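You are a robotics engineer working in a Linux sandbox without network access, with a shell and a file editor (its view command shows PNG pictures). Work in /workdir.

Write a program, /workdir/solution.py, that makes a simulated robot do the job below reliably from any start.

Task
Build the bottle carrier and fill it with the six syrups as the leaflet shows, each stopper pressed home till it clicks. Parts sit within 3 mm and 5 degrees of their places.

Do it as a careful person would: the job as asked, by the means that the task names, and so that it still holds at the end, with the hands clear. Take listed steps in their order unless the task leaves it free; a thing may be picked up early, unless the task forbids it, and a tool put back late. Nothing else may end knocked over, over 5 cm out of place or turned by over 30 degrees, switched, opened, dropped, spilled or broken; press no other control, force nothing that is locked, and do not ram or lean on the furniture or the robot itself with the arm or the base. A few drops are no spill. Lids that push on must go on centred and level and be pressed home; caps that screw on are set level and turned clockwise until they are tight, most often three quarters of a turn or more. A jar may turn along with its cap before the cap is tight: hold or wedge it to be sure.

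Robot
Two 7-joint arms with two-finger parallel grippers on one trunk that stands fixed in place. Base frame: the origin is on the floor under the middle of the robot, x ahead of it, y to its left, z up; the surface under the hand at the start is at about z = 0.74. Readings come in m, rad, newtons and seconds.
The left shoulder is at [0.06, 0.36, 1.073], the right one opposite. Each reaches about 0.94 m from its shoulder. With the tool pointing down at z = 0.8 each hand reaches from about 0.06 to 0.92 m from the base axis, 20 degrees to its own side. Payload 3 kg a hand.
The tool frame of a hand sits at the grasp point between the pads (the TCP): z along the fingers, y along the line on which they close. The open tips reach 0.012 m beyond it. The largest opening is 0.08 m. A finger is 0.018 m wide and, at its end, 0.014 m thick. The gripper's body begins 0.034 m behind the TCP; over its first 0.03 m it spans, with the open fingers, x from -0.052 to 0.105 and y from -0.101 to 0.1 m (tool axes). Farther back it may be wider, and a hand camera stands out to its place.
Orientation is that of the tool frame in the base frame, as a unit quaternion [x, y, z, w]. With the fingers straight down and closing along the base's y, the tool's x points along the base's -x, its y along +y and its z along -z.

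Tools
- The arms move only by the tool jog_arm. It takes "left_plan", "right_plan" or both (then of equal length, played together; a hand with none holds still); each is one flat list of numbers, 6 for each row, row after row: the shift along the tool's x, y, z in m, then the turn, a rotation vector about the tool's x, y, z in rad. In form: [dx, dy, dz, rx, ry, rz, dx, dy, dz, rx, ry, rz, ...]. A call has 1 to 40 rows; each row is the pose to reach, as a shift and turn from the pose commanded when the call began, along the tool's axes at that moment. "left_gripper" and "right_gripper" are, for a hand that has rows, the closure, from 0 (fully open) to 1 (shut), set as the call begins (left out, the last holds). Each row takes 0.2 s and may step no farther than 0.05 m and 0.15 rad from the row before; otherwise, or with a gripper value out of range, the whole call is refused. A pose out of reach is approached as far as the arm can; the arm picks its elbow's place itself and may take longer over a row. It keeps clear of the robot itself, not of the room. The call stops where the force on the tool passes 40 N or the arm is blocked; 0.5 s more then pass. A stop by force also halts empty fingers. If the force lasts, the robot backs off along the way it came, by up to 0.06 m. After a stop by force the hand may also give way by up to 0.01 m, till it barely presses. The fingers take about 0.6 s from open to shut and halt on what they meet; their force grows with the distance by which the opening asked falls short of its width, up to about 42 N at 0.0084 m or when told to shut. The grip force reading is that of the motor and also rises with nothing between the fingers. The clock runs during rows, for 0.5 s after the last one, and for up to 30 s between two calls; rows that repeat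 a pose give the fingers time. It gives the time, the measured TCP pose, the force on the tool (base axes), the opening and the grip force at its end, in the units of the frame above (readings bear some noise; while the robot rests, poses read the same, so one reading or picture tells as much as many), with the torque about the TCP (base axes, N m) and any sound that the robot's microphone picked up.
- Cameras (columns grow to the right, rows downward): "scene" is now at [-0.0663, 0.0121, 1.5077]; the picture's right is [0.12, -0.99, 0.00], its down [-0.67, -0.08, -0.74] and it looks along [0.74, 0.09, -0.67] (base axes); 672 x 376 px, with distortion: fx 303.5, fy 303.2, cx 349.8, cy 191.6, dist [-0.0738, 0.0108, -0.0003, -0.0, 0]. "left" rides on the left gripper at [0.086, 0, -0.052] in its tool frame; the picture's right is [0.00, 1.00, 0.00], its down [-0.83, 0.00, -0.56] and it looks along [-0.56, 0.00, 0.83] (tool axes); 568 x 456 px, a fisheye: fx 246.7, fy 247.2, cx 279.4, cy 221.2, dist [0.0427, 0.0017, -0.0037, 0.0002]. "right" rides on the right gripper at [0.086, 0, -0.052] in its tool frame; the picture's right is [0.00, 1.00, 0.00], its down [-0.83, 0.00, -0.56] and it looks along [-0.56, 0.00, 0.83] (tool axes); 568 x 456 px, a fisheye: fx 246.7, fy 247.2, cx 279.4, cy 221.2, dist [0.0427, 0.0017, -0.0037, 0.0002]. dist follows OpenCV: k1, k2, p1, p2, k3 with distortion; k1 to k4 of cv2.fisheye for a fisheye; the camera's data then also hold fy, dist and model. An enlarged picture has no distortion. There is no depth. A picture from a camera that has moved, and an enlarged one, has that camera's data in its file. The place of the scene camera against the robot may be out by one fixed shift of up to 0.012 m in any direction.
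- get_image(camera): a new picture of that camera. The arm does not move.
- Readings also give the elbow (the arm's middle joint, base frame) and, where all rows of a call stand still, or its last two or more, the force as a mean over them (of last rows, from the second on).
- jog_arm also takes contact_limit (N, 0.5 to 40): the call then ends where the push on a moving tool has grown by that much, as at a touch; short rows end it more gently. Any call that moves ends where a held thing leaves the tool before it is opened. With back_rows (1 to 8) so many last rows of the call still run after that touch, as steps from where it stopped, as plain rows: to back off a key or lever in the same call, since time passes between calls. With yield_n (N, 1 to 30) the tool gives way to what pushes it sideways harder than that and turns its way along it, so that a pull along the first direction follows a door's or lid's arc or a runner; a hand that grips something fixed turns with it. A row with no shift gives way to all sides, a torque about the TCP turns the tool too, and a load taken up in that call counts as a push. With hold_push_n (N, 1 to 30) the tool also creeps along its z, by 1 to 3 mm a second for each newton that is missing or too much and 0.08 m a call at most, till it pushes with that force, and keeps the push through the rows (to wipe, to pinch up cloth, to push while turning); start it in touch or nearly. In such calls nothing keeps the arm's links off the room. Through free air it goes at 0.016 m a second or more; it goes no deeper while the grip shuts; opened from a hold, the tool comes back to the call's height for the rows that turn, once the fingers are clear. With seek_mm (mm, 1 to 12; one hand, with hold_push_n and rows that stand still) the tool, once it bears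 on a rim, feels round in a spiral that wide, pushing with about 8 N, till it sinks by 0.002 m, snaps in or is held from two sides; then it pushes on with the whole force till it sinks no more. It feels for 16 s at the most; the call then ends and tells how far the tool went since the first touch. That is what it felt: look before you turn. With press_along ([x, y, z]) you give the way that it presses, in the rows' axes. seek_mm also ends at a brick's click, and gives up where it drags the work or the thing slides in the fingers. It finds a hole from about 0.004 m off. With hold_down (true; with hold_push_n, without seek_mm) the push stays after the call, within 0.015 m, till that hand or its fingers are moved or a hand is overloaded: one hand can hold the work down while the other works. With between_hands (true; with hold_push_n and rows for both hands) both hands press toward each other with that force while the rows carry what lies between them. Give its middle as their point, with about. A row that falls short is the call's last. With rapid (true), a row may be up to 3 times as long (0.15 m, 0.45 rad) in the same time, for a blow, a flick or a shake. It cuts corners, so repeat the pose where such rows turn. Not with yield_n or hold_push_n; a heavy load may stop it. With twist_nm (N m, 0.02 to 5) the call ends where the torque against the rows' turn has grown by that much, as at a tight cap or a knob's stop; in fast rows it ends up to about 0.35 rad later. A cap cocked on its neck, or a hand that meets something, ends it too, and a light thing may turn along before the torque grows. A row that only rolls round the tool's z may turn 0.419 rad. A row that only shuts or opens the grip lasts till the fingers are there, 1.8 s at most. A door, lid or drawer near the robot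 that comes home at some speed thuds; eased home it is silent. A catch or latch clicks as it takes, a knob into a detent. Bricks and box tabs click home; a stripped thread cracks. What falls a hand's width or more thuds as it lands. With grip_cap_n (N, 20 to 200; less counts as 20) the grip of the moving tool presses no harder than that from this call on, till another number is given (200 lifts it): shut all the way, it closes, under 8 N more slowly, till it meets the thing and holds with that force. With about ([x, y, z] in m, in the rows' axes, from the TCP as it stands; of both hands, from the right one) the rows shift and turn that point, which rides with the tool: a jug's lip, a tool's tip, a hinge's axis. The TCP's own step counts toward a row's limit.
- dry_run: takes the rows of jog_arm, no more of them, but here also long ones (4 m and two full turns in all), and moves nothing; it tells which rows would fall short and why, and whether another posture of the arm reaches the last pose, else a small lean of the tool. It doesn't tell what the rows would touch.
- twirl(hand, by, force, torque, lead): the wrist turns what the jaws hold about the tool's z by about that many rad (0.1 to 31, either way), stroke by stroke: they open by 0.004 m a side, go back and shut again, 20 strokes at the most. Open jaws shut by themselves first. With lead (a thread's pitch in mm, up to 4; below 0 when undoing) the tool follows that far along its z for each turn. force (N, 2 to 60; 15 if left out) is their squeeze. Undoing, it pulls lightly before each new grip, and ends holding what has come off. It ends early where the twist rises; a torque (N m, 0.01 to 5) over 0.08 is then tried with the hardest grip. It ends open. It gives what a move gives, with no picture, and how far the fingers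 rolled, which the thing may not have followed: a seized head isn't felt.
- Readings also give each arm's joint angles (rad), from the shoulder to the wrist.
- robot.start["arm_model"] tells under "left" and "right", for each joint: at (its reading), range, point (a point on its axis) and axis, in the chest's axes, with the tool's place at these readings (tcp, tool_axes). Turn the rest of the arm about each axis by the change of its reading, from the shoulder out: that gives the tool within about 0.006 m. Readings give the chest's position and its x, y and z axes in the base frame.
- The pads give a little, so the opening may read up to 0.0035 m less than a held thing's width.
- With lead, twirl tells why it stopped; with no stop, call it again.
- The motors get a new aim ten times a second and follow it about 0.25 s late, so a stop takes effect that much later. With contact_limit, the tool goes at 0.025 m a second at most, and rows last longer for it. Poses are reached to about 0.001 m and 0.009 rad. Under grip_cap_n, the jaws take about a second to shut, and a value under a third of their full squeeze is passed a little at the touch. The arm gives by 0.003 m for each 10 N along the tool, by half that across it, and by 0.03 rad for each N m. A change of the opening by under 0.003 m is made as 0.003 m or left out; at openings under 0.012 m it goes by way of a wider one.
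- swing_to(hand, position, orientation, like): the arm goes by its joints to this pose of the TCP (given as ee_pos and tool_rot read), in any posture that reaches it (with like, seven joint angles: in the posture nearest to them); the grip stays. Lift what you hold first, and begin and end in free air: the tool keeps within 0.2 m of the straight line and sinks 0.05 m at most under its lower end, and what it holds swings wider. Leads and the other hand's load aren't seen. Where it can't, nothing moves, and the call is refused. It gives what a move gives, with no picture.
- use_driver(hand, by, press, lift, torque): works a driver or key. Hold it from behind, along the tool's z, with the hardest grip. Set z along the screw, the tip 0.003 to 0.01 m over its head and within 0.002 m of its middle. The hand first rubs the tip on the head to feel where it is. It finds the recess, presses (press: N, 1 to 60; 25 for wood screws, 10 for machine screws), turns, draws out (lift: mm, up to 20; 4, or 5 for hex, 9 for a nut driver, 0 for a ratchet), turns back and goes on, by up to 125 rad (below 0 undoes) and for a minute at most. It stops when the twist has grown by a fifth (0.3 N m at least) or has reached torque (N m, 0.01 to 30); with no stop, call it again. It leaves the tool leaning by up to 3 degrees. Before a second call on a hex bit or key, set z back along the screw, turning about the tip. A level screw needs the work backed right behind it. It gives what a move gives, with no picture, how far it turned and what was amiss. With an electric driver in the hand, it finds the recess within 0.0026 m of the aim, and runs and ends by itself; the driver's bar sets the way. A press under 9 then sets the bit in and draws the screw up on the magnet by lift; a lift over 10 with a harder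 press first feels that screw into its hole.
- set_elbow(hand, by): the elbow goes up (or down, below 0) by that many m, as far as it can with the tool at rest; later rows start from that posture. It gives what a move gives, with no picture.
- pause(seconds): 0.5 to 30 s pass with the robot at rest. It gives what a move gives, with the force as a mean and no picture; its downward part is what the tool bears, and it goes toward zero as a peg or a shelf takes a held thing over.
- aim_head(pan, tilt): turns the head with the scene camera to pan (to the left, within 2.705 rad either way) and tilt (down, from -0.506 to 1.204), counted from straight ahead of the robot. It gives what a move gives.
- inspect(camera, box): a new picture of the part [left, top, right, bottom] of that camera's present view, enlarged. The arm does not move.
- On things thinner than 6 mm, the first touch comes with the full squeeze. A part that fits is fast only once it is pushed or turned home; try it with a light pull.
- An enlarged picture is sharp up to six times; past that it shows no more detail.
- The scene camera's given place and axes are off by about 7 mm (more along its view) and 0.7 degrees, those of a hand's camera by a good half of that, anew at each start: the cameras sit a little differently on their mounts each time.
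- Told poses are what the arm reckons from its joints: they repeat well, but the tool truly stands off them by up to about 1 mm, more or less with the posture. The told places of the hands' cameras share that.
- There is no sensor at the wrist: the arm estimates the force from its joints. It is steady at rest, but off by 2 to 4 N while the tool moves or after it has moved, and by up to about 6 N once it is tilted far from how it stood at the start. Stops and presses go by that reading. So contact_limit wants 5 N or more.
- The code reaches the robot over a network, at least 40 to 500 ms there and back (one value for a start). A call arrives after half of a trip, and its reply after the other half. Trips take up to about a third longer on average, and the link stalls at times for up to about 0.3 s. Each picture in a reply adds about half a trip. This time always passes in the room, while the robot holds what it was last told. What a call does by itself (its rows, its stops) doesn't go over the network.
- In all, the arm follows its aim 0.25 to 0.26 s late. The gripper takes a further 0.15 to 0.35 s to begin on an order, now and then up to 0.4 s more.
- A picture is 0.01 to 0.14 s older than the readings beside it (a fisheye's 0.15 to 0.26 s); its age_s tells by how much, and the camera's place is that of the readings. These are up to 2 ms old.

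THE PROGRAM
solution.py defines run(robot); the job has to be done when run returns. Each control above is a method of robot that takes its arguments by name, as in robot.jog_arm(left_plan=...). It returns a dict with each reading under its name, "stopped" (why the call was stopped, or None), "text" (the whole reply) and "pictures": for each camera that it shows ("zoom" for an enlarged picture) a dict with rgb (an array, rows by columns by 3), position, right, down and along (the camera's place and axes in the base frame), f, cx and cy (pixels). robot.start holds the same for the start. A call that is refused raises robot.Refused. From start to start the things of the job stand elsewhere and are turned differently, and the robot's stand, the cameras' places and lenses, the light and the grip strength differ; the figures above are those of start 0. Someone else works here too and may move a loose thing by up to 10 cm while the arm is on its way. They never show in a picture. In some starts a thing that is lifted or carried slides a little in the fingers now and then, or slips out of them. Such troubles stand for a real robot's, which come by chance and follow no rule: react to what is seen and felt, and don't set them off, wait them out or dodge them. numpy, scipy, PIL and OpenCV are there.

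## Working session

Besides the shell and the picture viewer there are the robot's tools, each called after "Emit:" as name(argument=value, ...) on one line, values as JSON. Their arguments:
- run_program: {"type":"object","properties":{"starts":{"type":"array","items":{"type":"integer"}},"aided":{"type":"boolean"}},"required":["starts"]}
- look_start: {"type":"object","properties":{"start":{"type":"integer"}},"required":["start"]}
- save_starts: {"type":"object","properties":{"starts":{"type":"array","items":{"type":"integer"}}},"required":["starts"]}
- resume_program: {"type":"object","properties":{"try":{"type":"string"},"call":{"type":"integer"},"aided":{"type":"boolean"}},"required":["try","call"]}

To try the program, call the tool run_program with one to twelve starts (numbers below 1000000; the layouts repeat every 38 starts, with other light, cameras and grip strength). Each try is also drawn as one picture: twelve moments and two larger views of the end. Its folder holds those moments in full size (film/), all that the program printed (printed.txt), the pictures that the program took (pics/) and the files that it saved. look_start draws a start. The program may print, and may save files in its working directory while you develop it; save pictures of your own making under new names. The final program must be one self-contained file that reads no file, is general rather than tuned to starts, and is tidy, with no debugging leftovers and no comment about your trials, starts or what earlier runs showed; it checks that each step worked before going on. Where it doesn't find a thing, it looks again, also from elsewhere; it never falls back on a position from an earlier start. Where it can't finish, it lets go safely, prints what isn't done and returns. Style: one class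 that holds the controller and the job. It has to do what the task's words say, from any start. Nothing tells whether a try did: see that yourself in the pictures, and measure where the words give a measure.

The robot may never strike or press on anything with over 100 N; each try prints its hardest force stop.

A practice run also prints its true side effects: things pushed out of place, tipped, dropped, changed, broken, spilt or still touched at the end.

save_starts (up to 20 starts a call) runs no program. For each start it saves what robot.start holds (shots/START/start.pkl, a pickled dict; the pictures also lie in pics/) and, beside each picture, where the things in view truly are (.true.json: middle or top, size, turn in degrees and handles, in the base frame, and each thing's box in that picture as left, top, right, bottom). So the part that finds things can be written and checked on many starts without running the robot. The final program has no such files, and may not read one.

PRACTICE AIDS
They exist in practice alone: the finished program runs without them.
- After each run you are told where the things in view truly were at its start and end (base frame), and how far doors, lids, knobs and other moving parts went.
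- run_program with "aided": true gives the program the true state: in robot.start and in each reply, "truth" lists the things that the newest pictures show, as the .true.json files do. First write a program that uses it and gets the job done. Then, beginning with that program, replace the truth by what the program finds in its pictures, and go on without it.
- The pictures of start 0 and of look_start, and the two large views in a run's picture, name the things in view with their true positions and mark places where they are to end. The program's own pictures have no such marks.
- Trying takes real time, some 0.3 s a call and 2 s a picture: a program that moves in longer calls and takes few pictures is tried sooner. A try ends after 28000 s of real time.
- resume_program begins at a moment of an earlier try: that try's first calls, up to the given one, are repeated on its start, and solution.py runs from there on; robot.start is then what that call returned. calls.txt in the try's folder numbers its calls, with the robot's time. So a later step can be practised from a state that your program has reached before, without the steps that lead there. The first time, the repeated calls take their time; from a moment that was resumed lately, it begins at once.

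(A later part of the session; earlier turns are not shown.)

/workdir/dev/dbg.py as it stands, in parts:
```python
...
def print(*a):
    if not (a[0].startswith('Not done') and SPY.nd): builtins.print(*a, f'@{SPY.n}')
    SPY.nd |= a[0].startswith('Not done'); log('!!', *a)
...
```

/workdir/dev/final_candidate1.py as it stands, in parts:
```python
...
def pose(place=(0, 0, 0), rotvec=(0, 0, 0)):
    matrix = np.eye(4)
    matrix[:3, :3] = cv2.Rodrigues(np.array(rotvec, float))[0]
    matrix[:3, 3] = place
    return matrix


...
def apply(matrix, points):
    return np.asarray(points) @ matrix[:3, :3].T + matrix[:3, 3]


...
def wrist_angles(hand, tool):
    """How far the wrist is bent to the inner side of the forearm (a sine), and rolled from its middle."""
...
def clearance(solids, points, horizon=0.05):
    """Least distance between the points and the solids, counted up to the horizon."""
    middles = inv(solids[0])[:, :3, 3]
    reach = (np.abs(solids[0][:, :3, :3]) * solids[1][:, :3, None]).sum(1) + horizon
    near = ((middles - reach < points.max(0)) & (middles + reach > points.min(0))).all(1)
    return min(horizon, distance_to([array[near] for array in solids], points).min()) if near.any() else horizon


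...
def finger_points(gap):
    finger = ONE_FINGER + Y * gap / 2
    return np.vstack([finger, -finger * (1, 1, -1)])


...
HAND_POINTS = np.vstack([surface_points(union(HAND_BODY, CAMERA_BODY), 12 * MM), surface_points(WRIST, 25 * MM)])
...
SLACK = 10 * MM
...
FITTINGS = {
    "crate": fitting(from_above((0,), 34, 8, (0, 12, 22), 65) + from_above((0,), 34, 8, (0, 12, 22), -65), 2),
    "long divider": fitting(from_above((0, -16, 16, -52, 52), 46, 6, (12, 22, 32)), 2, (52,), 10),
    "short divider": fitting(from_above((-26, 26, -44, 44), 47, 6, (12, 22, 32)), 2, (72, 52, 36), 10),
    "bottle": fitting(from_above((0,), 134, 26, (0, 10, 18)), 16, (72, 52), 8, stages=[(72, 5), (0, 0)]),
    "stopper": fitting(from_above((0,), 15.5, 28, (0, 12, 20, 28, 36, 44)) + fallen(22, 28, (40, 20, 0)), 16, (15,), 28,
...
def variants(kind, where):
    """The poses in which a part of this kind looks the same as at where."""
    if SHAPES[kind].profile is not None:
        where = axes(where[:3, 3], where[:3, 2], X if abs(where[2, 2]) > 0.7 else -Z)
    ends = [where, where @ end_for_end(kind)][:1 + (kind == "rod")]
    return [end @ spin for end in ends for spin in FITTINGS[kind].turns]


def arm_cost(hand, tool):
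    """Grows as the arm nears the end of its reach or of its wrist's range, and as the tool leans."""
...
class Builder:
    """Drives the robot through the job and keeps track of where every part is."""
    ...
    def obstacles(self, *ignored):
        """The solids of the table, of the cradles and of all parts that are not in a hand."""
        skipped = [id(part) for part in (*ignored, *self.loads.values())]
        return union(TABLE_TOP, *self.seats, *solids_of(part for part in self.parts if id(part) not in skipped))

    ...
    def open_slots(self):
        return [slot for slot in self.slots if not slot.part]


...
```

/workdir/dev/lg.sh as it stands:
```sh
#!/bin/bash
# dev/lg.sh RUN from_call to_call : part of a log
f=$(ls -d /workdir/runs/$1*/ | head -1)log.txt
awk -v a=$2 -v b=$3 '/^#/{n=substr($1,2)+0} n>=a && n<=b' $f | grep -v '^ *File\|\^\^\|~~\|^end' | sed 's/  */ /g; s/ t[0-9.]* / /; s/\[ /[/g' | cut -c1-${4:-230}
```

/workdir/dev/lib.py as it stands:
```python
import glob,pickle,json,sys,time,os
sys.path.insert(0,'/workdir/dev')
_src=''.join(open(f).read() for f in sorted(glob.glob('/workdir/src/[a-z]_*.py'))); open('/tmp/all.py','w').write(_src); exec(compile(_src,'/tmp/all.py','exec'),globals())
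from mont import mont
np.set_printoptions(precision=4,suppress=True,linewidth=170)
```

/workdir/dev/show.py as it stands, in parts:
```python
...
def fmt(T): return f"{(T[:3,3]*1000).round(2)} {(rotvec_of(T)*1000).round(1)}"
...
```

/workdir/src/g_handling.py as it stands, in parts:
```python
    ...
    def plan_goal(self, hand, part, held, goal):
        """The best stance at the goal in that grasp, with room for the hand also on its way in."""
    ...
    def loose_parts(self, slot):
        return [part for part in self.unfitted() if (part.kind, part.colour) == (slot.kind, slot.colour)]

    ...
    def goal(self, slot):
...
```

Emit:
run_program(starts=[50,51,54,23,24,78,83,123,1005,20017], aided=true)

```text
start 50: the program ran to its end; ended at 1327 s after 669 calls; force stops 0; side effects: none; picture: runs/034_start50/film.png
truly, at the start (base frame, m): carrier crate middle [0.782, 0.106, 0.77], turned 127.0 degrees; handle post middle [0.816, -0.226, 0.762], turned -2.0 degrees; locking peg middle [0.657, -0.205, 0.761], turned -92.0 degrees; short divider middle [0.713, -0.079, 0.78], turned -2.0 degrees; handle post middle [0.843, -0.347, 0.76], turned -19.0 degrees; locking peg middle [0.654, -0.29, 0.761], turned -92.0 degrees; short divider middle [0.869, -0.084, 0.78], turned -2.0 degrees; long divider middle [0.819, -0.123, 0.78], turned -2.0 degrees; handle rod middle [0.818, -0.163, 0.764], turned -2.0 degrees; raspberry syrup bottle middle [0.67, 0.505, 0.826], turned -90.0 degrees; raspberry syrup bottle middle [0.85, 0.505, 0.826], turned -90.0 degrees; quince syrup bottle middle [0.76, 0.505, 0.826], turned -90.0 degrees; quince syrup bottle middle [0.76, 0.41, 0.826], turned -90.0 degrees; mint syrup bottle middle [0.85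, 0.41, 0.826], turned -90.0 degrees; mint syrup bottle middle [0.67, 0.41, 0.826], turned -90.0 degrees; cork stopper middle [0.665, 0.335, 0.758], turned -90.0 degrees
truly, at the end (base frame, m): carrier crate middle [0.669, 0.081, 0.77], turned 90.0 degrees; handle post middle [0.669, -0.023, 0.868], turned -90.0 degrees; locking peg middle [0.67, -0.041, 0.778], turned -90.0 degrees; short divider middle [0.67, 0.113, 0.784], turned 0.0 degrees; handle post middle [0.67, 0.185, 0.868], turned 90.0 degrees; locking peg middle [0.67, 0.203, 0.778], turned 90.0 degrees; short divider middle [0.67, 0.049, 0.784], turned 0.0 degrees; long divider middle [0.669, 0.081, 0.784], turned 90.0 degrees; handle rod middle [0.67, 0.081, 0.965], turned 90.0 degrees; raspberry syrup bottle middle [0.702, 0.144, 0.83], turned -158.0 degrees; raspberry syrup bottle middle [0.638, 0.145, 0.83], turned -112.0 degrees; quince syrup bottle middle [0.702, 0.081, 0.83], turned -113.0 degrees; quince syrup bottle middle [0.638, 0.08, 0.83], turned -135.0 degrees; mint syrup bottle middle [0.637, 0.016, 0.83], turned -48.0 degrees; mint syrup bottle middle [0.702, 0.018, 0.83], turned -113.0 degrees; cork stopper middle [0.702, 0.018, 0.913], turned -136.0 degrees

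start 51: the program ran to its end; ended at 1142 s after 641 calls; force stops 1, the hardest at 40 N; side effects: none; picture: runs/034_start51/film.png
truly, at the start (base frame, m): carrier crate middle [0.797, 0.153, 0.77], turned -26.0 degrees; handle post middle [0.803, -0.167, 0.762], turned -2.0 degrees; locking peg middle [0.644, -0.146, 0.761], turned -92.0 degrees; short divider middle [0.7, -0.02, 0.78], turned -2.0 degrees; handle post middle [0.83, -0.273, 0.762], turned 163.0 degrees; locking peg middle [0.641, -0.231, 0.761], turned -92.0 degrees; short divider middle [0.856, -0.026, 0.78], turned -2.0 degrees; long divider middle [0.807, -0.064, 0.78], turned -2.0 degrees; handle rod middle [0.805, -0.105, 0.764], turned -2.0 degrees; raspberry syrup bottle middle [0.662, 0.557, 0.826], turned -87.0 degrees; raspberry syrup bottle middle [0.842, 0.567, 0.826], turned -87.0 degrees; quince syrup bottle middle [0.752, 0.562, 0.826], turned -87.0 degrees; quince syrup bottle middle [0.757, 0.467, 0.826], turned -87.0 degrees; mint syrup bottle middle [0.847, 0.472, 0.826], turned -87.0 degrees; mint syrup bottle middle [0.668, 0.462, 0.826], turned -87.0 degrees; cork stopper middle [0.667, 0.387, 0.758], turned -87.0 degrees
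truly, at the end (base frame, m): carrier crate middle [0.662, 0.136, 0.77], turned -90.0 degrees; handle post middle [0.662, 0.239, 0.868], turned 90.0 degrees; locking peg middle [0.662, 0.258, 0.778], turned 90.0 degrees; short divider middle [0.662, 0.168, 0.784], turned 1.0 degrees; handle post middle [0.662, 0.032, 0.868], turned -90.0 degrees; locking peg middle [0.662, 0.013, 0.778], turned -89.0 degrees; short divider middle [0.662, 0.104, 0.784], turned 0.0 degrees; long divider middle [0.662, 0.136, 0.784], turned 90.0 degrees; handle rod middle [0.662, 0.135, 0.965], turned 90.0 degrees; raspberry syrup bottle middle [0.694, 0.2, 0.83], turned -155.0 degrees; raspberry syrup bottle middle [0.63, 0.2, 0.83], turned -108.0 degrees; quince syrup bottle middle [0.694, 0.136, 0.83], turned -109.0 degrees; quince syrup bottle middle [0.63, 0.136, 0.83], turned -109.0 degrees; mint syrup bottle middle [0.631, 0.072, 0.83], turned -42.0 degrees; mint syrup bottle middle [0.693, 0.073, 0.83], turned -87.0 degrees; cork stopper middle [0.693, 0.073, 0.913], turned -118.0 degrees

start 54: the program ran to its end; ended at 1160 s after 643 calls; force stops 0; side effects: none; picture: runs/034_start54/film.png
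truly, at the start (base frame, m): carrier crate middle [0.714, 0.118, 0.77], turned 96.0 degrees; handle post middle [0.77, -0.23, 0.762], turned 0.0 degrees; locking peg middle [0.61, -0.215, 0.761], turned -90.0 degrees; short divider middle [0.662, -0.087, 0.78], turned 0.0 degrees; handle post middle [0.763, -0.334, 0.762], turned -170.0 degrees; locking peg middle [0.61, -0.3, 0.761], turned -90.0 degrees; short divider middle [0.818, -0.087, 0.78], turned 0.0 degrees; long divider middle [0.77, -0.127, 0.78], turned 0.0 degrees; handle rod middle [0.77, -0.168, 0.764], turned 0.0 degrees; raspberry syrup bottle middle [0.618, 0.524, 0.826], turned -90.0 degrees; raspberry syrup bottle middle [0.798, 0.523, 0.826], turned -90.0 degrees; quince syrup bottle middle [0.708, 0.524, 0.826], turned -90.0 degrees; quince syrup bottle middle [0.708, 0.429, 0.826], turned -90.0 degrees; mint syrup bottle middle [0.798, 0.428, 0.826], turned -90.0 degrees; mint syrup bottle middle [0.618, 0.429, 0.826], turned -90.0 degrees; cork stopper middle [0.612, 0.354, 0.758], turned -90.0 degrees
truly, at the end (base frame, m): carrier crate middle [0.641, 0.084, 0.77], turned 90.0 degrees; handle post middle [0.64, 0.187, 0.868], turned 90.0 degrees; locking peg middle [0.641, -0.039, 0.778], turned -89.0 degrees; short divider middle [0.641, 0.115, 0.784], turned 0.0 degrees; handle post middle [0.641, -0.02, 0.868], turned 90.0 degrees; locking peg middle [0.64, 0.206, 0.777], turned 90.0 degrees; short divider middle [0.641, 0.052, 0.784], turned 0.0 degrees; long divider middle [0.641, 0.084, 0.784], turned 90.0 degrees; handle rod middle [0.641, 0.083, 0.965], turned 90.0 degrees; raspberry syrup bottle middle [0.673, 0.148, 0.83], turned -136.0 degrees; raspberry syrup bottle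 middle [0.61, 0.148, 0.83], turned -180.0 degrees; quince syrup bottle middle [0.672, 0.084, 0.83], turned -180.0 degrees; quince syrup bottle middle [0.609, 0.084, 0.83], turned -157.0 degrees; mint syrup bottle middle [0.609, 0.02, 0.83], turned -112.0 degrees; mint syrup bottle middle [0.672, 0.021, 0.83], turned -136.0 degrees; cork stopper middle [0.673, 0.148, 0.913], turned -91.0 degrees

start 23: the program ran to its end; ended at 1607 s after 791 calls; force stops 0; side effects: none; picture: runs/034_start23/film.png
truly, at the start (base frame, m): carrier crate middle [0.715, 0.106, 0.77], turned -3.0 degrees; handle post middle [0.761, -0.238, 0.762], turned 2.0 degrees; locking peg middle [0.601, -0.228, 0.761], turned -88.0 degrees; short divider middle [0.649, -0.098, 0.78], turned 2.0 degrees; handle post middle [0.829, -0.349, 0.761], turned 164.0 degrees; locking peg middle [0.604, -0.313, 0.761], turned -88.0 degrees; short divider middle [0.805, -0.093, 0.78], turned 2.0 degrees; long divider middle [0.758, -0.135, 0.78], turned 2.0 degrees; handle rod middle [0.759, -0.175, 0.764], turned 2.0 degrees; raspberry syrup bottle middle [0.62, 0.505, 0.826], turned -90.0 degrees; raspberry syrup bottle middle [0.8, 0.505, 0.826], turned -90.0 degrees; quince syrup bottle middle [0.71, 0.505, 0.826], turned -90.0 degrees; quince syrup bottle middle [0.723, 0.401, 0.826], turned -121.0 degrees; mint syrup bottle middle [0.8, 0.41, 0.826], turned -90.0 degrees; mint syrup bottle middle [0.62, 0.41, 0.826], turned -90.0 degrees; cork stopper middle [0.615, 0.335, 0.758], turned -90.0 degrees
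truly, at the end (base frame, m): carrier crate middle [0.64, 0.08, 0.77], turned -90.0 degrees; handle post middle [0.64, 0.183, 0.868], turned -81.0 degrees; locking peg middle [0.641, -0.043, 0.777], turned -90.0 degrees; short divider middle [0.64, 0.112, 0.784], turned 0.0 degrees; handle post middle [0.64, -0.024, 0.868], turned 90.0 degrees; locking peg middle [0.64, 0.202, 0.778], turned 90.0 degrees; short divider middle [0.641, 0.048, 0.784], turned 0.0 degrees; long divider middle [0.64, 0.08, 0.784], turned 90.0 degrees; handle rod middle [0.641, 0.079, 0.965], turned 90.0 degrees; raspberry syrup bottle middle [0.672, 0.143, 0.83], turned -129.0 degrees; raspberry syrup bottle middle [0.608, 0.144, 0.83], turned -135.0 degrees; quince syrup bottle middle [0.607, 0.08, 0.83], turned -158.0 degrees; quince syrup bottle middle [0.673, 0.08, 0.83], turned -166.0 degrees; mint syrup bottle middle [0.608, 0.015, 0.83], turned -112.0 degrees; mint syrup bottle middle [0.672, 0.016, 0.83], turned -113.0 degrees; cork stopper middle [0.673, 0.08, 0.913], turned -135.0 degrees
Trouble: the left hand was stopped: stopped in row 5 (left hand): the held thing left the tool; the commanded pose is now the measured one. @256
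Trouble: the post slipped out of the fingers. @485
Trouble: the right hand was stopped: stopped in row 5 (right hand): the held thing left the tool; the commanded pose is now the measured one. @527

start 24: the program ran to its end; ended at 1243 s after 717 calls; force stops 0; side effects: none; picture: runs/034_start24/film.png
truly, at the start (base frame, m): carrier crate middle [0.741, 0.057, 0.77], turned -134.0 degrees; handle post middle [0.762, -0.266, 0.762], turned -1.0 degrees; locking peg middle [0.602, -0.249, 0.761], turned -91.0 degrees; short divider middle [0.656, -0.122, 0.78], turned -1.0 degrees; handle post middle [0.8, -0.425, 0.755], turned -25.0 degrees; locking peg middle [0.601, -0.334, 0.761], turned -91.0 degrees; short divider middle [0.812, -0.124, 0.78], turned -1.0 degrees; long divider middle [0.763, -0.163, 0.78], turned -1.0 degrees; handle rod middle [0.763, -0.204, 0.764], turned -1.0 degrees; raspberry syrup bottle middle [0.62, 0.455, 0.826], turned -90.0 degrees; raspberry syrup bottle middle [0.8, 0.455, 0.826], turned -90.0 degrees; quince syrup bottle middle [0.71, 0.455, 0.826], turned -90.0 degrees; quince syrup bottle middle [0.71, 0.36, 0.826], turned -90.0 degrees; mint syrup bottle middle [0.8, 0.36, 0.826], turned -90.0 degrees; mint syrup bottle middle [0.62, 0.36, 0.826], turned -90.0 degrees; cork stopper middle [0.615, 0.285, 0.758], turned -90.0 degrees
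truly, at the end (base frame, m): carrier crate middle [0.641, 0.08, 0.77], turned -90.0 degrees; handle post middle [0.64, -0.024, 0.868], turned -90.0 degrees; locking peg middle [0.642, 0.202, 0.778], turned 89.0 degrees; short divider middle [0.641, 0.112, 0.784], turned 0.0 degrees; handle post middle [0.641, 0.183, 0.868], turned 89.0 degrees; locking peg middle [0.64, -0.043, 0.778], turned -91.0 degrees; short divider middle [0.64, 0.047, 0.784], turned 0.0 degrees; long divider middle [0.641, 0.079, 0.784], turned 89.0 degrees; handle rod middle [0.641, 0.079, 0.965], turned 90.0 degrees; raspberry syrup bottle middle [0.673, 0.144, 0.83], turned -158.0 degrees; raspberry syrup bottle middle [0.609, 0.144, 0.83], turned -158.0 degrees; quince syrup bottle middle [0.61, 0.08, 0.83], turned -180.0 degrees; quince syrup bottle middle [0.673, 0.079, 0.83], turned -90.0 degrees; mint syrup bottle middle [0.609, 0.016, 0.83], turned -113.0 degrees; mint syrup bottle middle [0.672, 0.016, 0.83], turned -113.0 degrees; cork stopper middle [0.673, 0.079, 0.913], turned -68.0 degrees
Trouble: the right hand was stopped: stopped in row 5 (right hand): the held thing left the tool; the commanded pose is now the measured one. @512

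start 78: the program ran to its end; ended at 1092 s after 670 calls; force stops 0; side effects: none; picture: runs/034_start78/film.png
truly, at the start (base frame, m): carrier crate middle [0.712, 0.157, 0.77], turned -158.0 degrees; handle post middle [0.768, -0.198, 0.762], turned 3.0 degrees; locking peg middle [0.608, -0.19, 0.761], turned -87.0 degrees; short divider middle [0.654, -0.06, 0.78], turned 3.0 degrees; handle post middle [0.779, -0.327, 0.758], turned -19.0 degrees; locking peg middle [0.612, -0.275, 0.761], turned -87.0 degrees; short divider middle [0.81, -0.052, 0.78], turned 3.0 degrees; long divider middle [0.763, -0.095, 0.78], turned 3.0 degrees; handle rod middle [0.765, -0.135, 0.764], turned 3.0 degrees; raspberry syrup bottle middle [0.623, 0.54, 0.826], turned -93.0 degrees; raspberry syrup bottle middle [0.803, 0.531, 0.826], turned -93.0 degrees; quince syrup bottle middle [0.713, 0.535, 0.826], turned -93.0 degrees; quince syrup bottle middle [0.709, 0.44, 0.826], turned -93.0 degrees; mint syrup bottle middle [0.799, 0.436, 0.826], turned -93.0 degrees; mint syrup bottle middle [0.619, 0.445, 0.826], turned -93.0 degrees; cork stopper middle [0.611, 0.37, 0.758], turned -93.0 degrees
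truly, at the end (base frame, m): carrier crate middle [0.641, 0.105, 0.77], turned 90.0 degrees; handle post middle [0.641, 0.001, 0.868], turned 91.0 degrees; locking peg middle [0.641, -0.018, 0.778], turned -90.0 degrees; short divider middle [0.642, 0.137, 0.784], turned 0.0 degrees; handle post middle [0.641, 0.208, 0.868], turned 90.0 degrees; locking peg middle [0.641, 0.227, 0.778], turned 90.0 degrees; short divider middle [0.641, 0.073, 0.784], turned 0.0 degrees; long divider middle [0.641, 0.105, 0.784], turned 90.0 degrees; handle rod middle [0.641, 0.104, 0.965], turned 90.0 degrees; raspberry syrup bottle middle [0.673, 0.168, 0.83], turned -160.0 degrees; raspberry syrup bottle middle [0.609, 0.169, 0.83], turned -160.0 degrees; quince syrup bottle middle [0.609, 0.105, 0.83], turned -115.0 degrees; quince syrup bottle middle [0.673, 0.104, 0.83], turned -138.0 degrees; mint syrup bottle middle [0.609, 0.041, 0.83], turned -138.0 degrees; mint syrup bottle middle [0.673, 0.041, 0.83], turned -115.0 degrees; cork stopper middle [0.673, 0.104, 0.913], turned -69.0 degrees

start 83: the program ran to its end; ended at 1152 s after 670 calls; force stops 0; side effects: none; picture: runs/034_start83/film.png
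truly, at the start (base frame, m): carrier crate middle [0.794, 0.064, 0.77], turned 19.0 degrees; handle post middle [0.81, -0.274, 0.762], turned -3.0 degrees; locking peg middle [0.651, -0.25, 0.761], turned -93.0 degrees; short divider middle [0.71, -0.125, 0.78], turned -3.0 degrees; handle post middle [0.805, -0.354, 0.762], turned -3.0 degrees; locking peg middle [0.646, -0.334, 0.761], turned -93.0 degrees; short divider middle [0.866, -0.134, 0.78], turned -3.0 degrees; long divider middle [0.816, -0.171, 0.78], turned -3.0 degrees; handle rod middle [0.813, -0.212, 0.764], turned -3.0 degrees; raspberry syrup bottle middle [0.67, 0.455, 0.826], turned -90.0 degrees; raspberry syrup bottle middle [0.85, 0.455, 0.826], turned -90.0 degrees; quince syrup bottle middle [0.76, 0.455, 0.826], turned -90.0 degrees; quince syrup bottle middle [0.76, 0.36, 0.826], turned -90.0 degrees; mint syrup bottle middle [0.841, 0.367, 0.826], turned 149.0 degrees; mint syrup bottle middle [0.67, 0.36, 0.826], turned -90.0 degrees; cork stopper middle [0.665, 0.285, 0.758], turned -90.0 degrees
truly, at the end (base frame, m): carrier crate middle [0.666, 0.079, 0.77], turned -90.0 degrees; handle post middle [0.666, 0.182, 0.868], turned 90.0 degrees; locking peg middle [0.667, -0.044, 0.778], turned -90.0 degrees; short divider middle [0.666, 0.112, 0.784], turned 0.0 degrees; handle post middle [0.666, -0.025, 0.868], turned -90.0 degrees; locking peg middle [0.666, 0.201, 0.778], turned 90.0 degrees; short divider middle [0.667, 0.047, 0.784], turned 0.0 degrees; long divider middle [0.666, 0.079, 0.784], turned 90.0 degrees; handle rod middle [0.666, 0.078, 0.965], turned 90.0 degrees; raspberry syrup bottle middle [0.697, 0.144, 0.83], turned -135.0 degrees; raspberry syrup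 bottle middle [0.635, 0.144, 0.83], turned -157.0 degrees; quince syrup bottle middle [0.699, 0.079, 0.83], turned -158.0 degrees; quince syrup bottle middle [0.635, 0.079, 0.83], turned -90.0 degrees; mint syrup bottle middle [0.635, 0.014, 0.83], turned 82.0 degrees; mint syrup bottle middle [0.698, 0.015, 0.83], turned -113.0 degrees; cork stopper middle [0.697, 0.144, 0.913], turned -67.0 degrees

start 123: the program ran to its end; ended at 1210 s after 731 calls; force stops 0; side effects: none; picture: runs/034_start123/film.png
truly, at the start (base frame, m): carrier crate middle [0.745, 0.117, 0.77], turned -12.0 degrees; handle post middle [0.824, -0.215, 0.762], turned 2.0 degrees; locking peg middle [0.663, -0.206, 0.761], turned -88.0 degrees; short divider middle [0.71, -0.076, 0.78], turned 2.0 degrees; handle post middle [0.819, -0.289, 0.762], turned 180.0 degrees; locking peg middle [0.667, -0.291, 0.761], turned -88.0 degrees; short divider middle [0.866, -0.07, 0.78], turned 2.0 degrees; long divider middle [0.819, -0.112, 0.78], turned 2.0 degrees; handle rod middle [0.821, -0.152, 0.764], turned 2.0 degrees; raspberry syrup bottle middle [0.652, 0.496, 0.826], turned -89.0 degrees; raspberry syrup bottle middle [0.832, 0.499, 0.826], turned -89.0 degrees; quince syrup bottle middle [0.742, 0.498, 0.826], turned -89.0 degrees; quince syrup bottle middle [0.743, 0.403, 0.826], turned -89.0 degrees; mint syrup bottle middle [0.833, 0.404, 0.826], turned -89.0 degrees; mint syrup bottle middle [0.653, 0.401, 0.826], turned -89.0 degrees; cork stopper middle [0.649, 0.326, 0.758], turned -89.0 degrees
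truly, at the end (base frame, m): carrier crate middle [0.665, 0.08, 0.77], turned -90.0 degrees; handle post middle [0.666, 0.183, 0.868], turned 90.0 degrees; locking peg middle [0.666, 0.202, 0.778], turned 89.0 degrees; short divider middle [0.666, 0.112, 0.784], turned 0.0 degrees; handle post middle [0.665, -0.024, 0.868], turned -90.0 degrees; locking peg middle [0.665, -0.043, 0.778], turned -91.0 degrees; short divider middle [0.665, 0.048, 0.784], turned 1.0 degrees; long divider middle [0.665, 0.08, 0.784], turned 90.0 degrees; handle rod middle [0.665, 0.08, 0.965], turned 90.0 degrees; raspberry syrup bottle middle [0.697, 0.144, 0.83], turned -112.0 degrees; raspberry syrup bottle middle [0.633, 0.144, 0.83], turned -180.0 degrees; quince syrup bottle middle [0.697, 0.08, 0.83], turned -112.0 degrees; quince syrup bottle middle [0.633, 0.079, 0.83], turned -134.0 degrees; mint syrup bottle middle [0.633, 0.016, 0.83], turned -111.0 degrees; mint syrup bottle middle [0.697, 0.017, 0.83], turned -112.0 degrees; cork stopper middle [0.697, 0.017, 0.913], turned -90.0 degrees
Trouble: the stopper is not where it was. @354

start 1005: the program ran to its end; ended at 1196 s after 687 calls; force stops 0; side effects: none; picture: runs/034_start1005/film.png
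truly, at the start (base frame, m): carrier crate middle [0.757, 0.092, 0.77], turned 165.0 degrees; handle post middle [0.768, -0.227, 0.762], turned 3.0 degrees; locking peg middle [0.608, -0.221, 0.761], turned -87.0 degrees; short divider middle [0.652, -0.091, 0.78], turned 3.0 degrees; handle post middle [0.813, -0.329, 0.762], turned 12.0 degrees; locking peg middle [0.613, -0.306, 0.761], turned -87.0 degrees; short divider middle [0.808, -0.082, 0.78], turned 3.0 degrees; long divider middle [0.762, -0.124, 0.78], turned 3.0 degrees; handle rod middle [0.765, -0.165, 0.764], turned 3.0 degrees; raspberry syrup bottle middle [0.602, 0.504, 0.826], turned -85.0 degrees; raspberry syrup bottle middle [0.781, 0.52, 0.826], turned -85.0 degrees; quince syrup bottle middle [0.691, 0.512, 0.826], turned -85.0 degrees; quince syrup bottle middle [0.7, 0.417, 0.826], turned -85.0 degrees; mint syrup bottle middle [0.789, 0.425, 0.826], turned -85.0 degrees; mint syrup bottle middle [0.61, 0.409, 0.826], turned -85.0 degrees; cork stopper middle [0.612, 0.334, 0.758], turned -85.0 degrees
truly, at the end (base frame, m): carrier crate middle [0.642, 0.079, 0.77], turned 90.0 degrees; handle post middle [0.642, -0.025, 0.868], turned -90.0 degrees; locking peg middle [0.643, 0.201, 0.778], turned 90.0 degrees; short divider middle [0.642, 0.111, 0.784], turned 0.0 degrees; handle post middle [0.643, 0.182, 0.868], turned 90.0 degrees; locking peg middle [0.642, -0.044, 0.778], turned -90.0 degrees; short divider middle [0.642, 0.047, 0.784], turned 0.0 degrees; long divider middle [0.642, 0.079, 0.784], turned 90.0 degrees; handle rod middle [0.642, 0.079, 0.965], turned 90.0 degrees; raspberry syrup bottle middle [0.675, 0.143, 0.83], turned -153.0 degrees; raspberry syrup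 bottle middle [0.611, 0.143, 0.83], turned -130.0 degrees; quince syrup bottle middle [0.611, 0.079, 0.83], turned -108.0 degrees; quince syrup bottle middle [0.674, 0.079, 0.83], turned -130.0 degrees; mint syrup bottle middle [0.61, 0.015, 0.83], turned -130.0 degrees; mint syrup bottle middle [0.674, 0.014, 0.83], turned -85.0 degrees; cork stopper middle [0.674, 0.079, 0.913], turned -130.0 degrees

start 20017: the program ran to its end; ended at 1131 s after 673 calls; force stops 0; side effects: none; picture: runs/034_start20017/film.png
truly, at the start (base frame, m): carrier crate middle [0.71, 0.051, 0.77], turned 71.0 degrees; handle post middle [0.748, -0.317, 0.762], turned 13.0 degrees; locking peg middle [0.6, -0.261, 0.761], turned -93.0 degrees; short divider middle [0.659, -0.137, 0.78], turned -3.0 degrees; handle post middle [0.762, -0.46, 0.746], turned 164.0 degrees; locking peg middle [0.595, -0.346, 0.761], turned -93.0 degrees; short divider middle [0.815, -0.145, 0.78], turned -3.0 degrees; long divider middle [0.764, -0.182, 0.78], turned -3.0 degrees; handle rod middle [0.762, -0.223, 0.764], turned -3.0 degrees; raspberry syrup bottle middle [0.62, 0.455, 0.826], turned -90.0 degrees; raspberry syrup bottle middle [0.8, 0.455, 0.826], turned -90.0 degrees; quince syrup bottle middle [0.71, 0.455, 0.826], turned -90.0 degrees; quince syrup bottle middle [0.71, 0.36, 0.826], turned -90.0 degrees; mint syrup bottle middle [0.8, 0.36, 0.826], turned -90.0 degrees; mint syrup bottle middle [0.62, 0.36, 0.826], turned -90.0 degrees; cork stopper middle [0.615, 0.285, 0.758], turned -90.0 degrees
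truly, at the end (base frame, m): carrier crate middle [0.64, 0.073, 0.77], turned 90.0 degrees; handle post middle [0.64, -0.03, 0.868], turned -90.0 degrees; locking peg middle [0.641, 0.196, 0.778], turned 90.0 degrees; short divider middle [0.64, 0.105, 0.784], turned 0.0 degrees; handle post middle [0.641, 0.177, 0.868], turned 90.0 degrees; locking peg middle [0.64, -0.049, 0.778], turned -90.0 degrees; short divider middle [0.641, 0.041, 0.784], turned 0.0 degrees; long divider middle [0.641, 0.073, 0.784], turned 90.0 degrees; handle rod middle [0.64, 0.072, 0.965], turned 90.0 degrees; raspberry syrup bottle middle [0.673, 0.137, 0.83], turned -180.0 degrees; raspberry syrup bottle middle [0.609, 0.138, 0.83], turned -135.0 degrees; quince syrup bottle middle [0.608, 0.074, 0.83], turned -180.0 degrees; quince syrup bottle middle [0.672, 0.072, 0.83], turned -135.0 degrees; mint syrup bottle middle [0.608, 0.01, 0.83], turned -135.0 degrees; mint syrup bottle middle [0.671, 0.009, 0.83], turned -112.0 degrees; cork stopper middle [0.671, 0.009, 0.913], turned -116.0 degrees
```

```bash
cd /workdir; python3 dev/sm.py 34; for s in 50 51 54 23 24 78 83 123 1005 20017; do echo -n "$s:"; grep -c 'snap\|click' runs/034_start$s/log.txt; done | tr '\n' ' '; grep -n "40 N\|force" runs/034_start51/log.txt | head
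```

```text
034_start1005 | lo@54 | sh@84 t S | sh@120 | bo@151 | bo@180 | bo@206 | bo@235 | bo@260 | bo@286 | st@311 | st@333 | st@357 | st@379 | st@401 | st@423 e[-0.4,0.1,2.3,2,8,-0] | po@445 H H | po@508 H h[0.91,-2.3,-0.1,-0.1,-1,-59,1] | pe@554 H | pe@603 | ro@628 h[0.75,-0.2,0.1,0.1,1,48,3] e[0.6,-0.4,13.4,-1,-1,-0] P P 
    TRUE po0.2 pe1.0 sh0.0 po1.3 pe1.0 sh0.0 lo0.0 ro1.0 bo1.0 bo1.0 bo1.0 bo0.0 bo0.2 bo0.8
034_start123 | lo@55 | sh@85 t | sh@116 | bo@147 | bo@180 | bo@205 | bo@230 | bo@256 | bo@282 | st@307 | st@329 t | st@351 <<the stopper is not where it was.>> | st@381 e[-2.3,0.5,-1.5,8,-5,0] | st@409 | st@432 e[-0.5,-0.7,-1.9,-6,-3,-0] | st@455 | po@483 t | po@512 H | pe@559 H t | pe@607 DOWN t | ro@676 e[0.4,-0.2,11.6,-0,-1,-0] P P 
    TRUE po1.3 pe1.0 sh1.0 po0.2 pe1.0 sh0.0 lo0.0 ro1.0 bo0.2 bo0.2 bo0.0 bo1.0 bo0.2 bo1.2
034_start20017 | lo@56 | sh@87 | sh@119 | bo@150 | bo@182 | bo@207 | bo@232 | bo@259 t | bo@285 | st@309 | st@332 t | st@355 | st@377 | st@399 t | st@421 t t e[0.8,-0.3,-2.6,-1,-17,-0] | po@443 H H | po@504 H | pe@549 H t | pe@596 | ro@621 e[0.3,-0.1,10.9,0,0,-0] P 
    TRUE po0.8 pe1.4 sh0.0 po1.0 pe0.0 sh1.0 lo1.0 ro1.4 bo1.0 bo1.3 bo1.0 bo1.0 bo1.2 bo1.0
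034_start23 | lo@54 | sh@84 | sh@115 | bo@145 | bo@174 t | bo@198 | bo@223 | bo@248 !#256 stopped in row 5 (left hand): the held thing left the tool <<the left hand was stopped: stopped in row 5 (left hand): t>> | bo@283 | bo@312 t | st@336 | st@358 | st@382 | st@405 | st@427 t | st@450 e[-0.1,-0.2,2.9,-8,-7,-0] | po@474 !#485 stopped in row 5 (right hand): the held thing left the tool <<the post slipped out of the fingers.>> | po@517 !#527 stopped in row 5 (right hand): the held thing left the tool <<the right hand was stopped: stopped in row 5 (right hand):>> | po@558 | po@583 H t t | pe@649 H h[0.83,-0.6,0.1,-0.7,1,-52,3] | pe@698 H | ro@741 e[0.1,0.1,10.5,-1,-1,-0] P 
    TRUE po0.8 pe1.7 sh0.0 po0.2 pe0.0 sh1.0 lo0.0 ro1.7 bo1.2 bo0.2 bo1.0 bo1.0 bo0.8 bo0.2
034_start24 | lo@56 | sh@87 | sh@119 | bo@150 | bo@178 t | bo@202 | bo@227 | bo@254 | bo@280 | st@304 t t | st@325 | st@347 | st@370 t | st@392 t t | st@414 t | po@440 H H | po@502 H !#512 stopped in row 5 (right hand): the held thing left the tool <<the right hand was stopped: stopped in row 5 (right hand):>> | po@543 H e[-0.1,0.1,-2.1,0,4,-1] | pe@588 H | pe@637 t | ro@661 e[0.1,-0.1,11.1,-1,-1,-0] P 
    TRUE po1.0 pe1.0 sh0.0 po0.8 pe1.4 sh1.4 lo1.0 ro1.4 bo0.2 bo0.2 bo1.0 bo1.0 bo0.2 bo1.0
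034_start50 | lo@55 | sh@85 | sh@116 h[0.88,-0.3,-0.1,4.3,5,4,4] | bo@147 | bo@175 | bo@201 | bo@226 | bo@251 | bo@277 | st@302 | st@326 | st@349 | st@371 | st@394 e[-1.3,0.2,-3.2,-2,9,0] | st@416 | po@441 H H | po@502 H e[0.1,0.1,-1.5,-3,2,-4] | pe@548 H t | pe@595 h[0.92,1.3,-0,1.4,2,-55,5] | ro@619 e[0.1,-0.1,10.7,-1,-1,-0] P 
    TRUE po0.2 pe1.0 sh1.0 po1.0 pe1.0 sh1.0 lo0.0 ro1.4 bo1.6 bo1.0 bo1.0 bo1.4 bo0.8 bo1.6
034_start51 | lo@55 | sh@84 | sh@115 | bo@147 | bo@176 | bo@201 | bo@229 | bo@254 | bo@280 t | st@306 | st@331 | st@353 t | st@375 t t | st@396 t | st@418 e[-0.7,-1,-1.8,-22,5,0] | po@443 | po@470 H h[0.87,-0.7,0,-1.7,6,-53,1] e[0.1,0.2,-1.6,1,3,2] | pe@517 H t | pe@563 | ro@587 e[0.2,-0,10.7,0,-0,0] P 
    TRUE po0.8 pe0.0 sh0.0 po0.2 pe1.0 sh0.0 lo0.0 ro1.4 bo0.2 bo0.2 bo0.0 bo0.0 bo1.0 bo1.6
034_start54 | lo@55 | sh@84 h[0.77,-1.3,0.1,3.4,-0,5,4] t | sh@115 | bo@146 | bo@177 t | bo@201 | bo@226 | bo@252 | bo@280 t | st@305 | st@328 t | st@350 | st@373 e[-0.7,-0,-1.6,-1,-15,-0] | st@396 t | st@419 t e[-0.6,-0.1,2.1,3,11,-0] | po@440 | po@470 H | pe@515 H t S e[-0.8,0.3,0.8,1,57,-0] | pe@567 t | ro@591 e[0,0,11.1,-1,-1,-0] P 
    TRUE po1.3 pe1.0 sh1.0 po0.2 pe1.4 sh0.0 lo0.0 ro1.4 bo0.2 bo1.0 bo1.0 bo0.0 bo0.2 bo1.6
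034_start78 | lo@56 t | sh@85 | sh@116 | bo@147 | bo@177 | bo@202 | bo@228 | bo@253 | bo@279 | st@303 | st@325 t | st@347 | st@369 t | st@391 t t P t | st@418 t t e[-0.2,-0.9,-1.6,0,6,-0] | po@441 H H | po@502 H e[0.1,-0.1,-1.6,-0,3,-4] | pe@547 H | pe@596 | ro@620 e[0.3,-0.1,11.1,0,-0,0] P 
    TRUE po0.2 pe1.0 sh1.0 po0.8 pe0.0 sh0.0 lo0.0 ro1.4 bo1.2 bo0.2 bo0.0 bo1.0 bo0.2 bo0.2
034_start83 | lo@55 t | sh@84 h[0.8,-1.1,0,3.5,-1,24,1] | sh@115 t | bo@146 t | bo@177 | bo@202 | bo@227 t | bo@251 | bo@276 | st@300 | st@322 t | st@344 | st@366 | st@388 | st@410 t t e[0.8,-1.2,-0.8,-55,10,0] | po@436 H H | po@499 H | pe@545 H | pe@594 t | ro@618 e[0.4,-0.2,13,-0,-1,-0] P 
    TRUE po0.8 pe1.4 sh1.0 po0.2 pe0.0 sh1.0 lo0.0 ro1.4 bo1.3 bo1.3 bo1.0 bo1.0 bo1.3 bo0.2
50:6 51:6 54:6 23:6 24:6 78:6 83:6 123:6 1005:6 20017:6 412:#359 t624.4 l n5 [0.7206 0.3491 0.7722] F[1.8 -0.4 3.0] g26.7/31.2 {'g': 1.0} stops so far: 1, the hardest at 40 N stopped in row 1 (left hand): the force on the tool passed its limit at 40 N (the readings are from after the stop)
413:#360 t626.1 l n5 [0.7206 0.3496 0.7924] F[-1.0 -0.3 0.4] g26.7/30.5  stops so far: 1, the hardest at 40 N
415:#361 t629.1 l n11 [0.6927 0.2014 0.9601] F[1.2 -0.9 1.3] g26.7/31.6  stops so far: 1, the hardest at 40 N
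416:#362 t630.2 l n2 [0.6926 0.2005 0.9605] F[0.8 -0.8 1.0] g26.7/30.9  stops so far: 1, the hardest at 40 N
419:#365 t632.8 l n5 [0.6926 0.1988 0.9452] F[1.7 0.7 1.7] g26.7/30.7 {'cl': 7} stops so far: 1, the hardest at 40 N
422:#368 t634.6 l n1 [0.6925 0.1989 0.9453] F[1.5 0.7 1.7] g26.7/31.2  stops so far: 1, the hardest at 40 N
423:#369 t639.2 l n20 [0.6934 0.1996 0.9274] F[1.4 -0.6 3.4] g26.7/31.5 {'cl': 7} stops so far: 1, the hardest at 40 N stopped in row 20 (left hand): TOUCH
424:#370 t642.5 l n13 [0.6944 0.1988 0.9259] F[-3.7 0.5 24.4] g27.0/31.2 {'cl': 24} heard: snap stops so far: 1, the hardest at 40 N
425:#371 t643.4 l n1 [0.6941 0.1993 0.9259] F[-1.9 -0.2 10.0] g27.0/30.6  stops so far: 1, the hardest at 40 N
426:#372 t645.9 l n5 [0.6939 0.1993 0.9259] F[-0.7 0.1 2.2] g36.8/0.0 {'g': 0.54} stops so far: 1, the hardest at 40 N
```

```bash
cd /workdir && dev/lg.sh 034_start51 352 360 190; echo; dev/lg.sh 034_start123 350 381 330 | grep -v '^#.* l n\|^#.* r n' ; echo; dev/lg.sh 034_start123 605 660 200 | grep '==\|!!'
```

```text
#354 l n7 [0.7191 0.3501 0.9569] F[0.8 0.7 1.4] g47.6/0.0 {'g': 0.4}
#355 l n5 [0.7195 0.3492 0.8213] F[2.8 -0.1 0.9] g47.6/0.2 
 fit213 stopper 0.62 d[0.6 -0.5 -0.9][-9. 15. -0.]
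#357 l n1 [0.7204 0.3498 0.8012] F[0.8 0.9 1.2] g37.4/0.0 {'g': 0.53}
#358 l n9 [0.7203 0.349 0.7716] F[0.7 -0.8 4.0] g37.4/0.0 {'cl': 8}
#359 l n5 [0.7206 0.3491 0.7722] F[1.8 -0.4 3.0] g26.7/31.2 {'g': 1.0} stops so far: 1, the hardest at 40 N stopped in row 1 (left hand): the force on the tool passed its limit at 40 N (the 
#360 l n5 [0.7206 0.3496 0.7924] F[-1.0 -0.3 0.4] g26.7/30.5 stops so far: 1, the hardest at 40 N
== insert @360 stopper 

 fit214 stopper 0.07 d[-3. -0.7 -1.8][5. -9. -0.] FAR
!! Trouble: the stopper is not where it was.
== survey @355
#360 l set_elbow 0.041 -> swivel 44 [0.6692, 0.3501, 1.0999] q[-1.386, 0.682, 1.642, 1.983, -0.867, 1.061, -2.578] 
#364 l set_elbow 0.024 -> swivel 45 [0.6702, 0.5492, 1.0992] q[-1.588, 0.716, 1.536, 1.871, -0.789, 1.047, -2.969] 
#369 l set_elbow -0.049 -> swivel 42 [0.52, 0.4804, 1.1] q[-2.042, 0.7, 2.004, 2.217, -0.651, 1.325, 0.257] 
#373 r set_elbow 0.026 -> swivel 46 [0.6701, 0.0401, 1.1011] q[-0.213, 0.796, 1.234, 1.412, -0.99, 1.299, -2.086] 
 crate[667 80 772]0.70 tray[775 398 752]0.55 tray[793 -191 752]0.53 long [667 80 786]0.66 short[666 48 786]0.60 short[667 112 786]0.59 bottl[697 17 835]0.68 bottl[698 144 835]0.68 bottl[634 80 835]0.67 bottl[634 145 835]0.66 bottl[634 16 835]0.65 bottl[698 80 836]0.65 stopp[698 80 915]0.68 stopp[698 16 914]0.65 post[824 -214 761
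== place_crate @381
== fill @381 stopper
== pick @381 left stopper cost 0.20 slope 90 [0. 0. 27.5] [0.8 0.29 0.77 -0. 0. -1.18] stretch 0.662

== fill @607 peg
== pick @607 right peg cost 0.07 slope 0 [-5. 0. 8.] [0.67 -0.27 0.76 -0. -0. 1.6 ] stretch 0.533
== put_down @618 right 
== survey @623
== pick @656 right peg cost 2.04 slope 27 [-10.6 0. 41. ] [0.81 -0.39 0.76 0.33 -0.34 0.76] stretch 0.619
```

```bash
cd /workdir && cat > dev/t.py <<'E'
from show import *
d=pickle.load(open('/workdir/runs/034_start123/views.pkl','rb'))
for call in (559,607):
    st=d['states'][call]
    b=Builder.__new__(Builder); vars(b).update(st)
    sl=b.open_slots()[0]
    print(call,sl.kind,sl.hand)
    for p in b.loose_parts(sl):
        print(' part',fmt(p.pose),p.pose[:3,2])
        for held in FITTINGS['peg'].grasps:
            out=[]
            for w in variants('peg',p.pose):
                T=w@held.pose
                c=arm_cost('right',T)
                if c<np.inf and T[2,2]<-0.75:
                    out.append((round(c,1),round(clearance(b.obstacles(),apply(T,finger_points(held.width+SLACK)),.004)*1000,1),round(clearance(b.obstacles(),apply(T,HAND_POINTS),.015)*1000),np.round(wrist_angles('right',T),2).tolist()))
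            print('  ',np.degrees(held.slope).round(),(held.pose[:3,3]*1000).round(1),round(b.plan_goal('right',p,held,b.goal(b.slots[-2]))[0],1),[tuple(map(str,o)) for o in out[:3]])
E
python3 dev/t.py 2>&1 | tr -d "'" | cut -c1-220
```

```text
559 peg left
 part [ 662.05 -180.85  760.88] [ 1186.   1239.6 -1170.2] [ 0.0444 -0.9989 -0.0132]
   27.0 [-0.8  0.  41. ] 0.7 [(0.0, -0.6, 0, [0.48, -0.57]), (0.4, -3.4, 0, [0.19, -0.53]), (0.8, -6.1, -11, [0.23, -1.0])]
   23.0 [-0.6  0.  41. ] inf [(0.0, -0.6, 1, [0.47, -0.46]), (0.4, -3.3, 1, [0.18, -0.34]), (0.8, -6.1, -9, [0.16, -0.65])]
   27.0 [-6.8  0.  41. ] 0.7 [(0.0, -0.6, 1, [0.49, -0.57]), (0.4, -3.2, 1, [0.19, -0.52]), (0.8, -4.4, -6, [0.23, -0.98])]
   23.0 [-6.6  0.  41. ] inf [(0.0, -0.6, 3, [0.47, -0.46]), (0.4, -2.7, 3, [0.19, -0.34]), (0.8, -4.7, -4, [0.16, -0.64])]
   27.0 [-10.6   0.   41. ] 0.7 [(0.0, 0.3, 2, [0.49, -0.56]), (0.4, -2.2, 2, [0.2, -0.52]), (0.8, -3.6, -3, [0.23, -0.98])]
   23.0 [-10.4   0.   41. ] inf [(0.0, 0.3, 7, [0.48, -0.46]), (0.4, -2.2, 6, [0.19, -0.34]), (0.8, -3.7, -1, [0.16, -0.63])]
 part [ 665.23 -266.38  759.71] [ 1184.1  1223.8 -1185.5] [ 0.0329 -0.9995  0.0011]
   27.0 [-0.8  0.  41. ] 0.7 [(0.0, -0.2, 10, [0.53, -0.68]), (0.4, -2.8, 6, [0.25, -0.71]), (0.8, -6.7, -11, [0.31, -1.29])]
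   23.0 [-0.6  0.  41. ] inf [(0.0, -0.2, 15, [0.51, -0.58]), (0.4, -2.8, 12, [0.23, -0.53]), (0.8, -6.7, -9, [0.23, -1.04])]
   27.0 [-6.8  0.  41. ] 0.7 [(0.0, -0.1, 15, [0.54, -0.67]), (0.4, -2.5, 12, [0.25, -0.71]), (0.8, -3.9, -6, [0.3, -1.28])]
   23.0 [-6.6  0.  41. ] inf [(0.0, -0.1, 15, [0.51, -0.57]), (0.4, -2.2, 15, [0.23, -0.53]), (0.8, -4.2, -4, [0.23, -1.02])]
   27.0 [-10.6   0.   41. ] 0.7 [(0.0, -0.0, 15, [0.54, -0.67]), (0.4, -1.5, 15, [0.26, -0.71]), (0.8, -3.2, -3, [0.3, -1.28])]
   23.0 [-10.4   0.   41. ] inf [(0.0, -0.0, 15, [0.52, -0.57]), (0.4, -1.5, 15, [0.23, -0.53]), (0.8, -3.1, -1, [0.23, -1.02])]
607 peg right
 part [ 665.23 -266.38  759.71] [ 1184.1  1223.8 -1185.5] [ 0.0329 -0.9995  0.0011]
   27.0 [-0.8  0.  41. ] 0.7 [(0.0, -0.2, 10, [0.53, -0.68]), (0.4, -2.8, 6, [0.25, -0.71]), (0.8, -6.7, -11, [0.31, -1.29])]
   23.0 [-0.6  0.  41. ] inf [(0.0, -0.2, 15, [0.51, -0.58]), (0.4, -2.8, 12, [0.23, -0.53]), (0.8, -6.7, -9, [0.23, -1.04])]
   27.0 [-6.8  0.  41. ] 0.7 [(0.0, -0.1, 15, [0.54, -0.67]), (0.4, -2.5, 12, [0.25, -0.71]), (0.8, -3.9, -6, [0.3, -1.28])]
   23.0 [-6.6  0.  41. ] inf [(0.0, -0.1, 15, [0.51, -0.57]), (0.4, -2.2, 15, [0.23, -0.53]), (0.8, -4.2, -4, [0.23, -1.02])]
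   27.0 [-10.6   0.   41. ] 0.7 [(0.0, -0.0, 15, [0.54, -0.67]), (0.4, -1.5, 15, [0.26, -0.71]), (0.8, -3.2, -3, [0.3, -1.28])]
   23.0 [-10.4   0.   41. ] inf [(0.0, -0.0, 15, [0.52, -0.57]), (0.4, -1.5, 15, [0.23, -0.53]), (0.8, -3.1, -1, [0.23, -1.02])]
```

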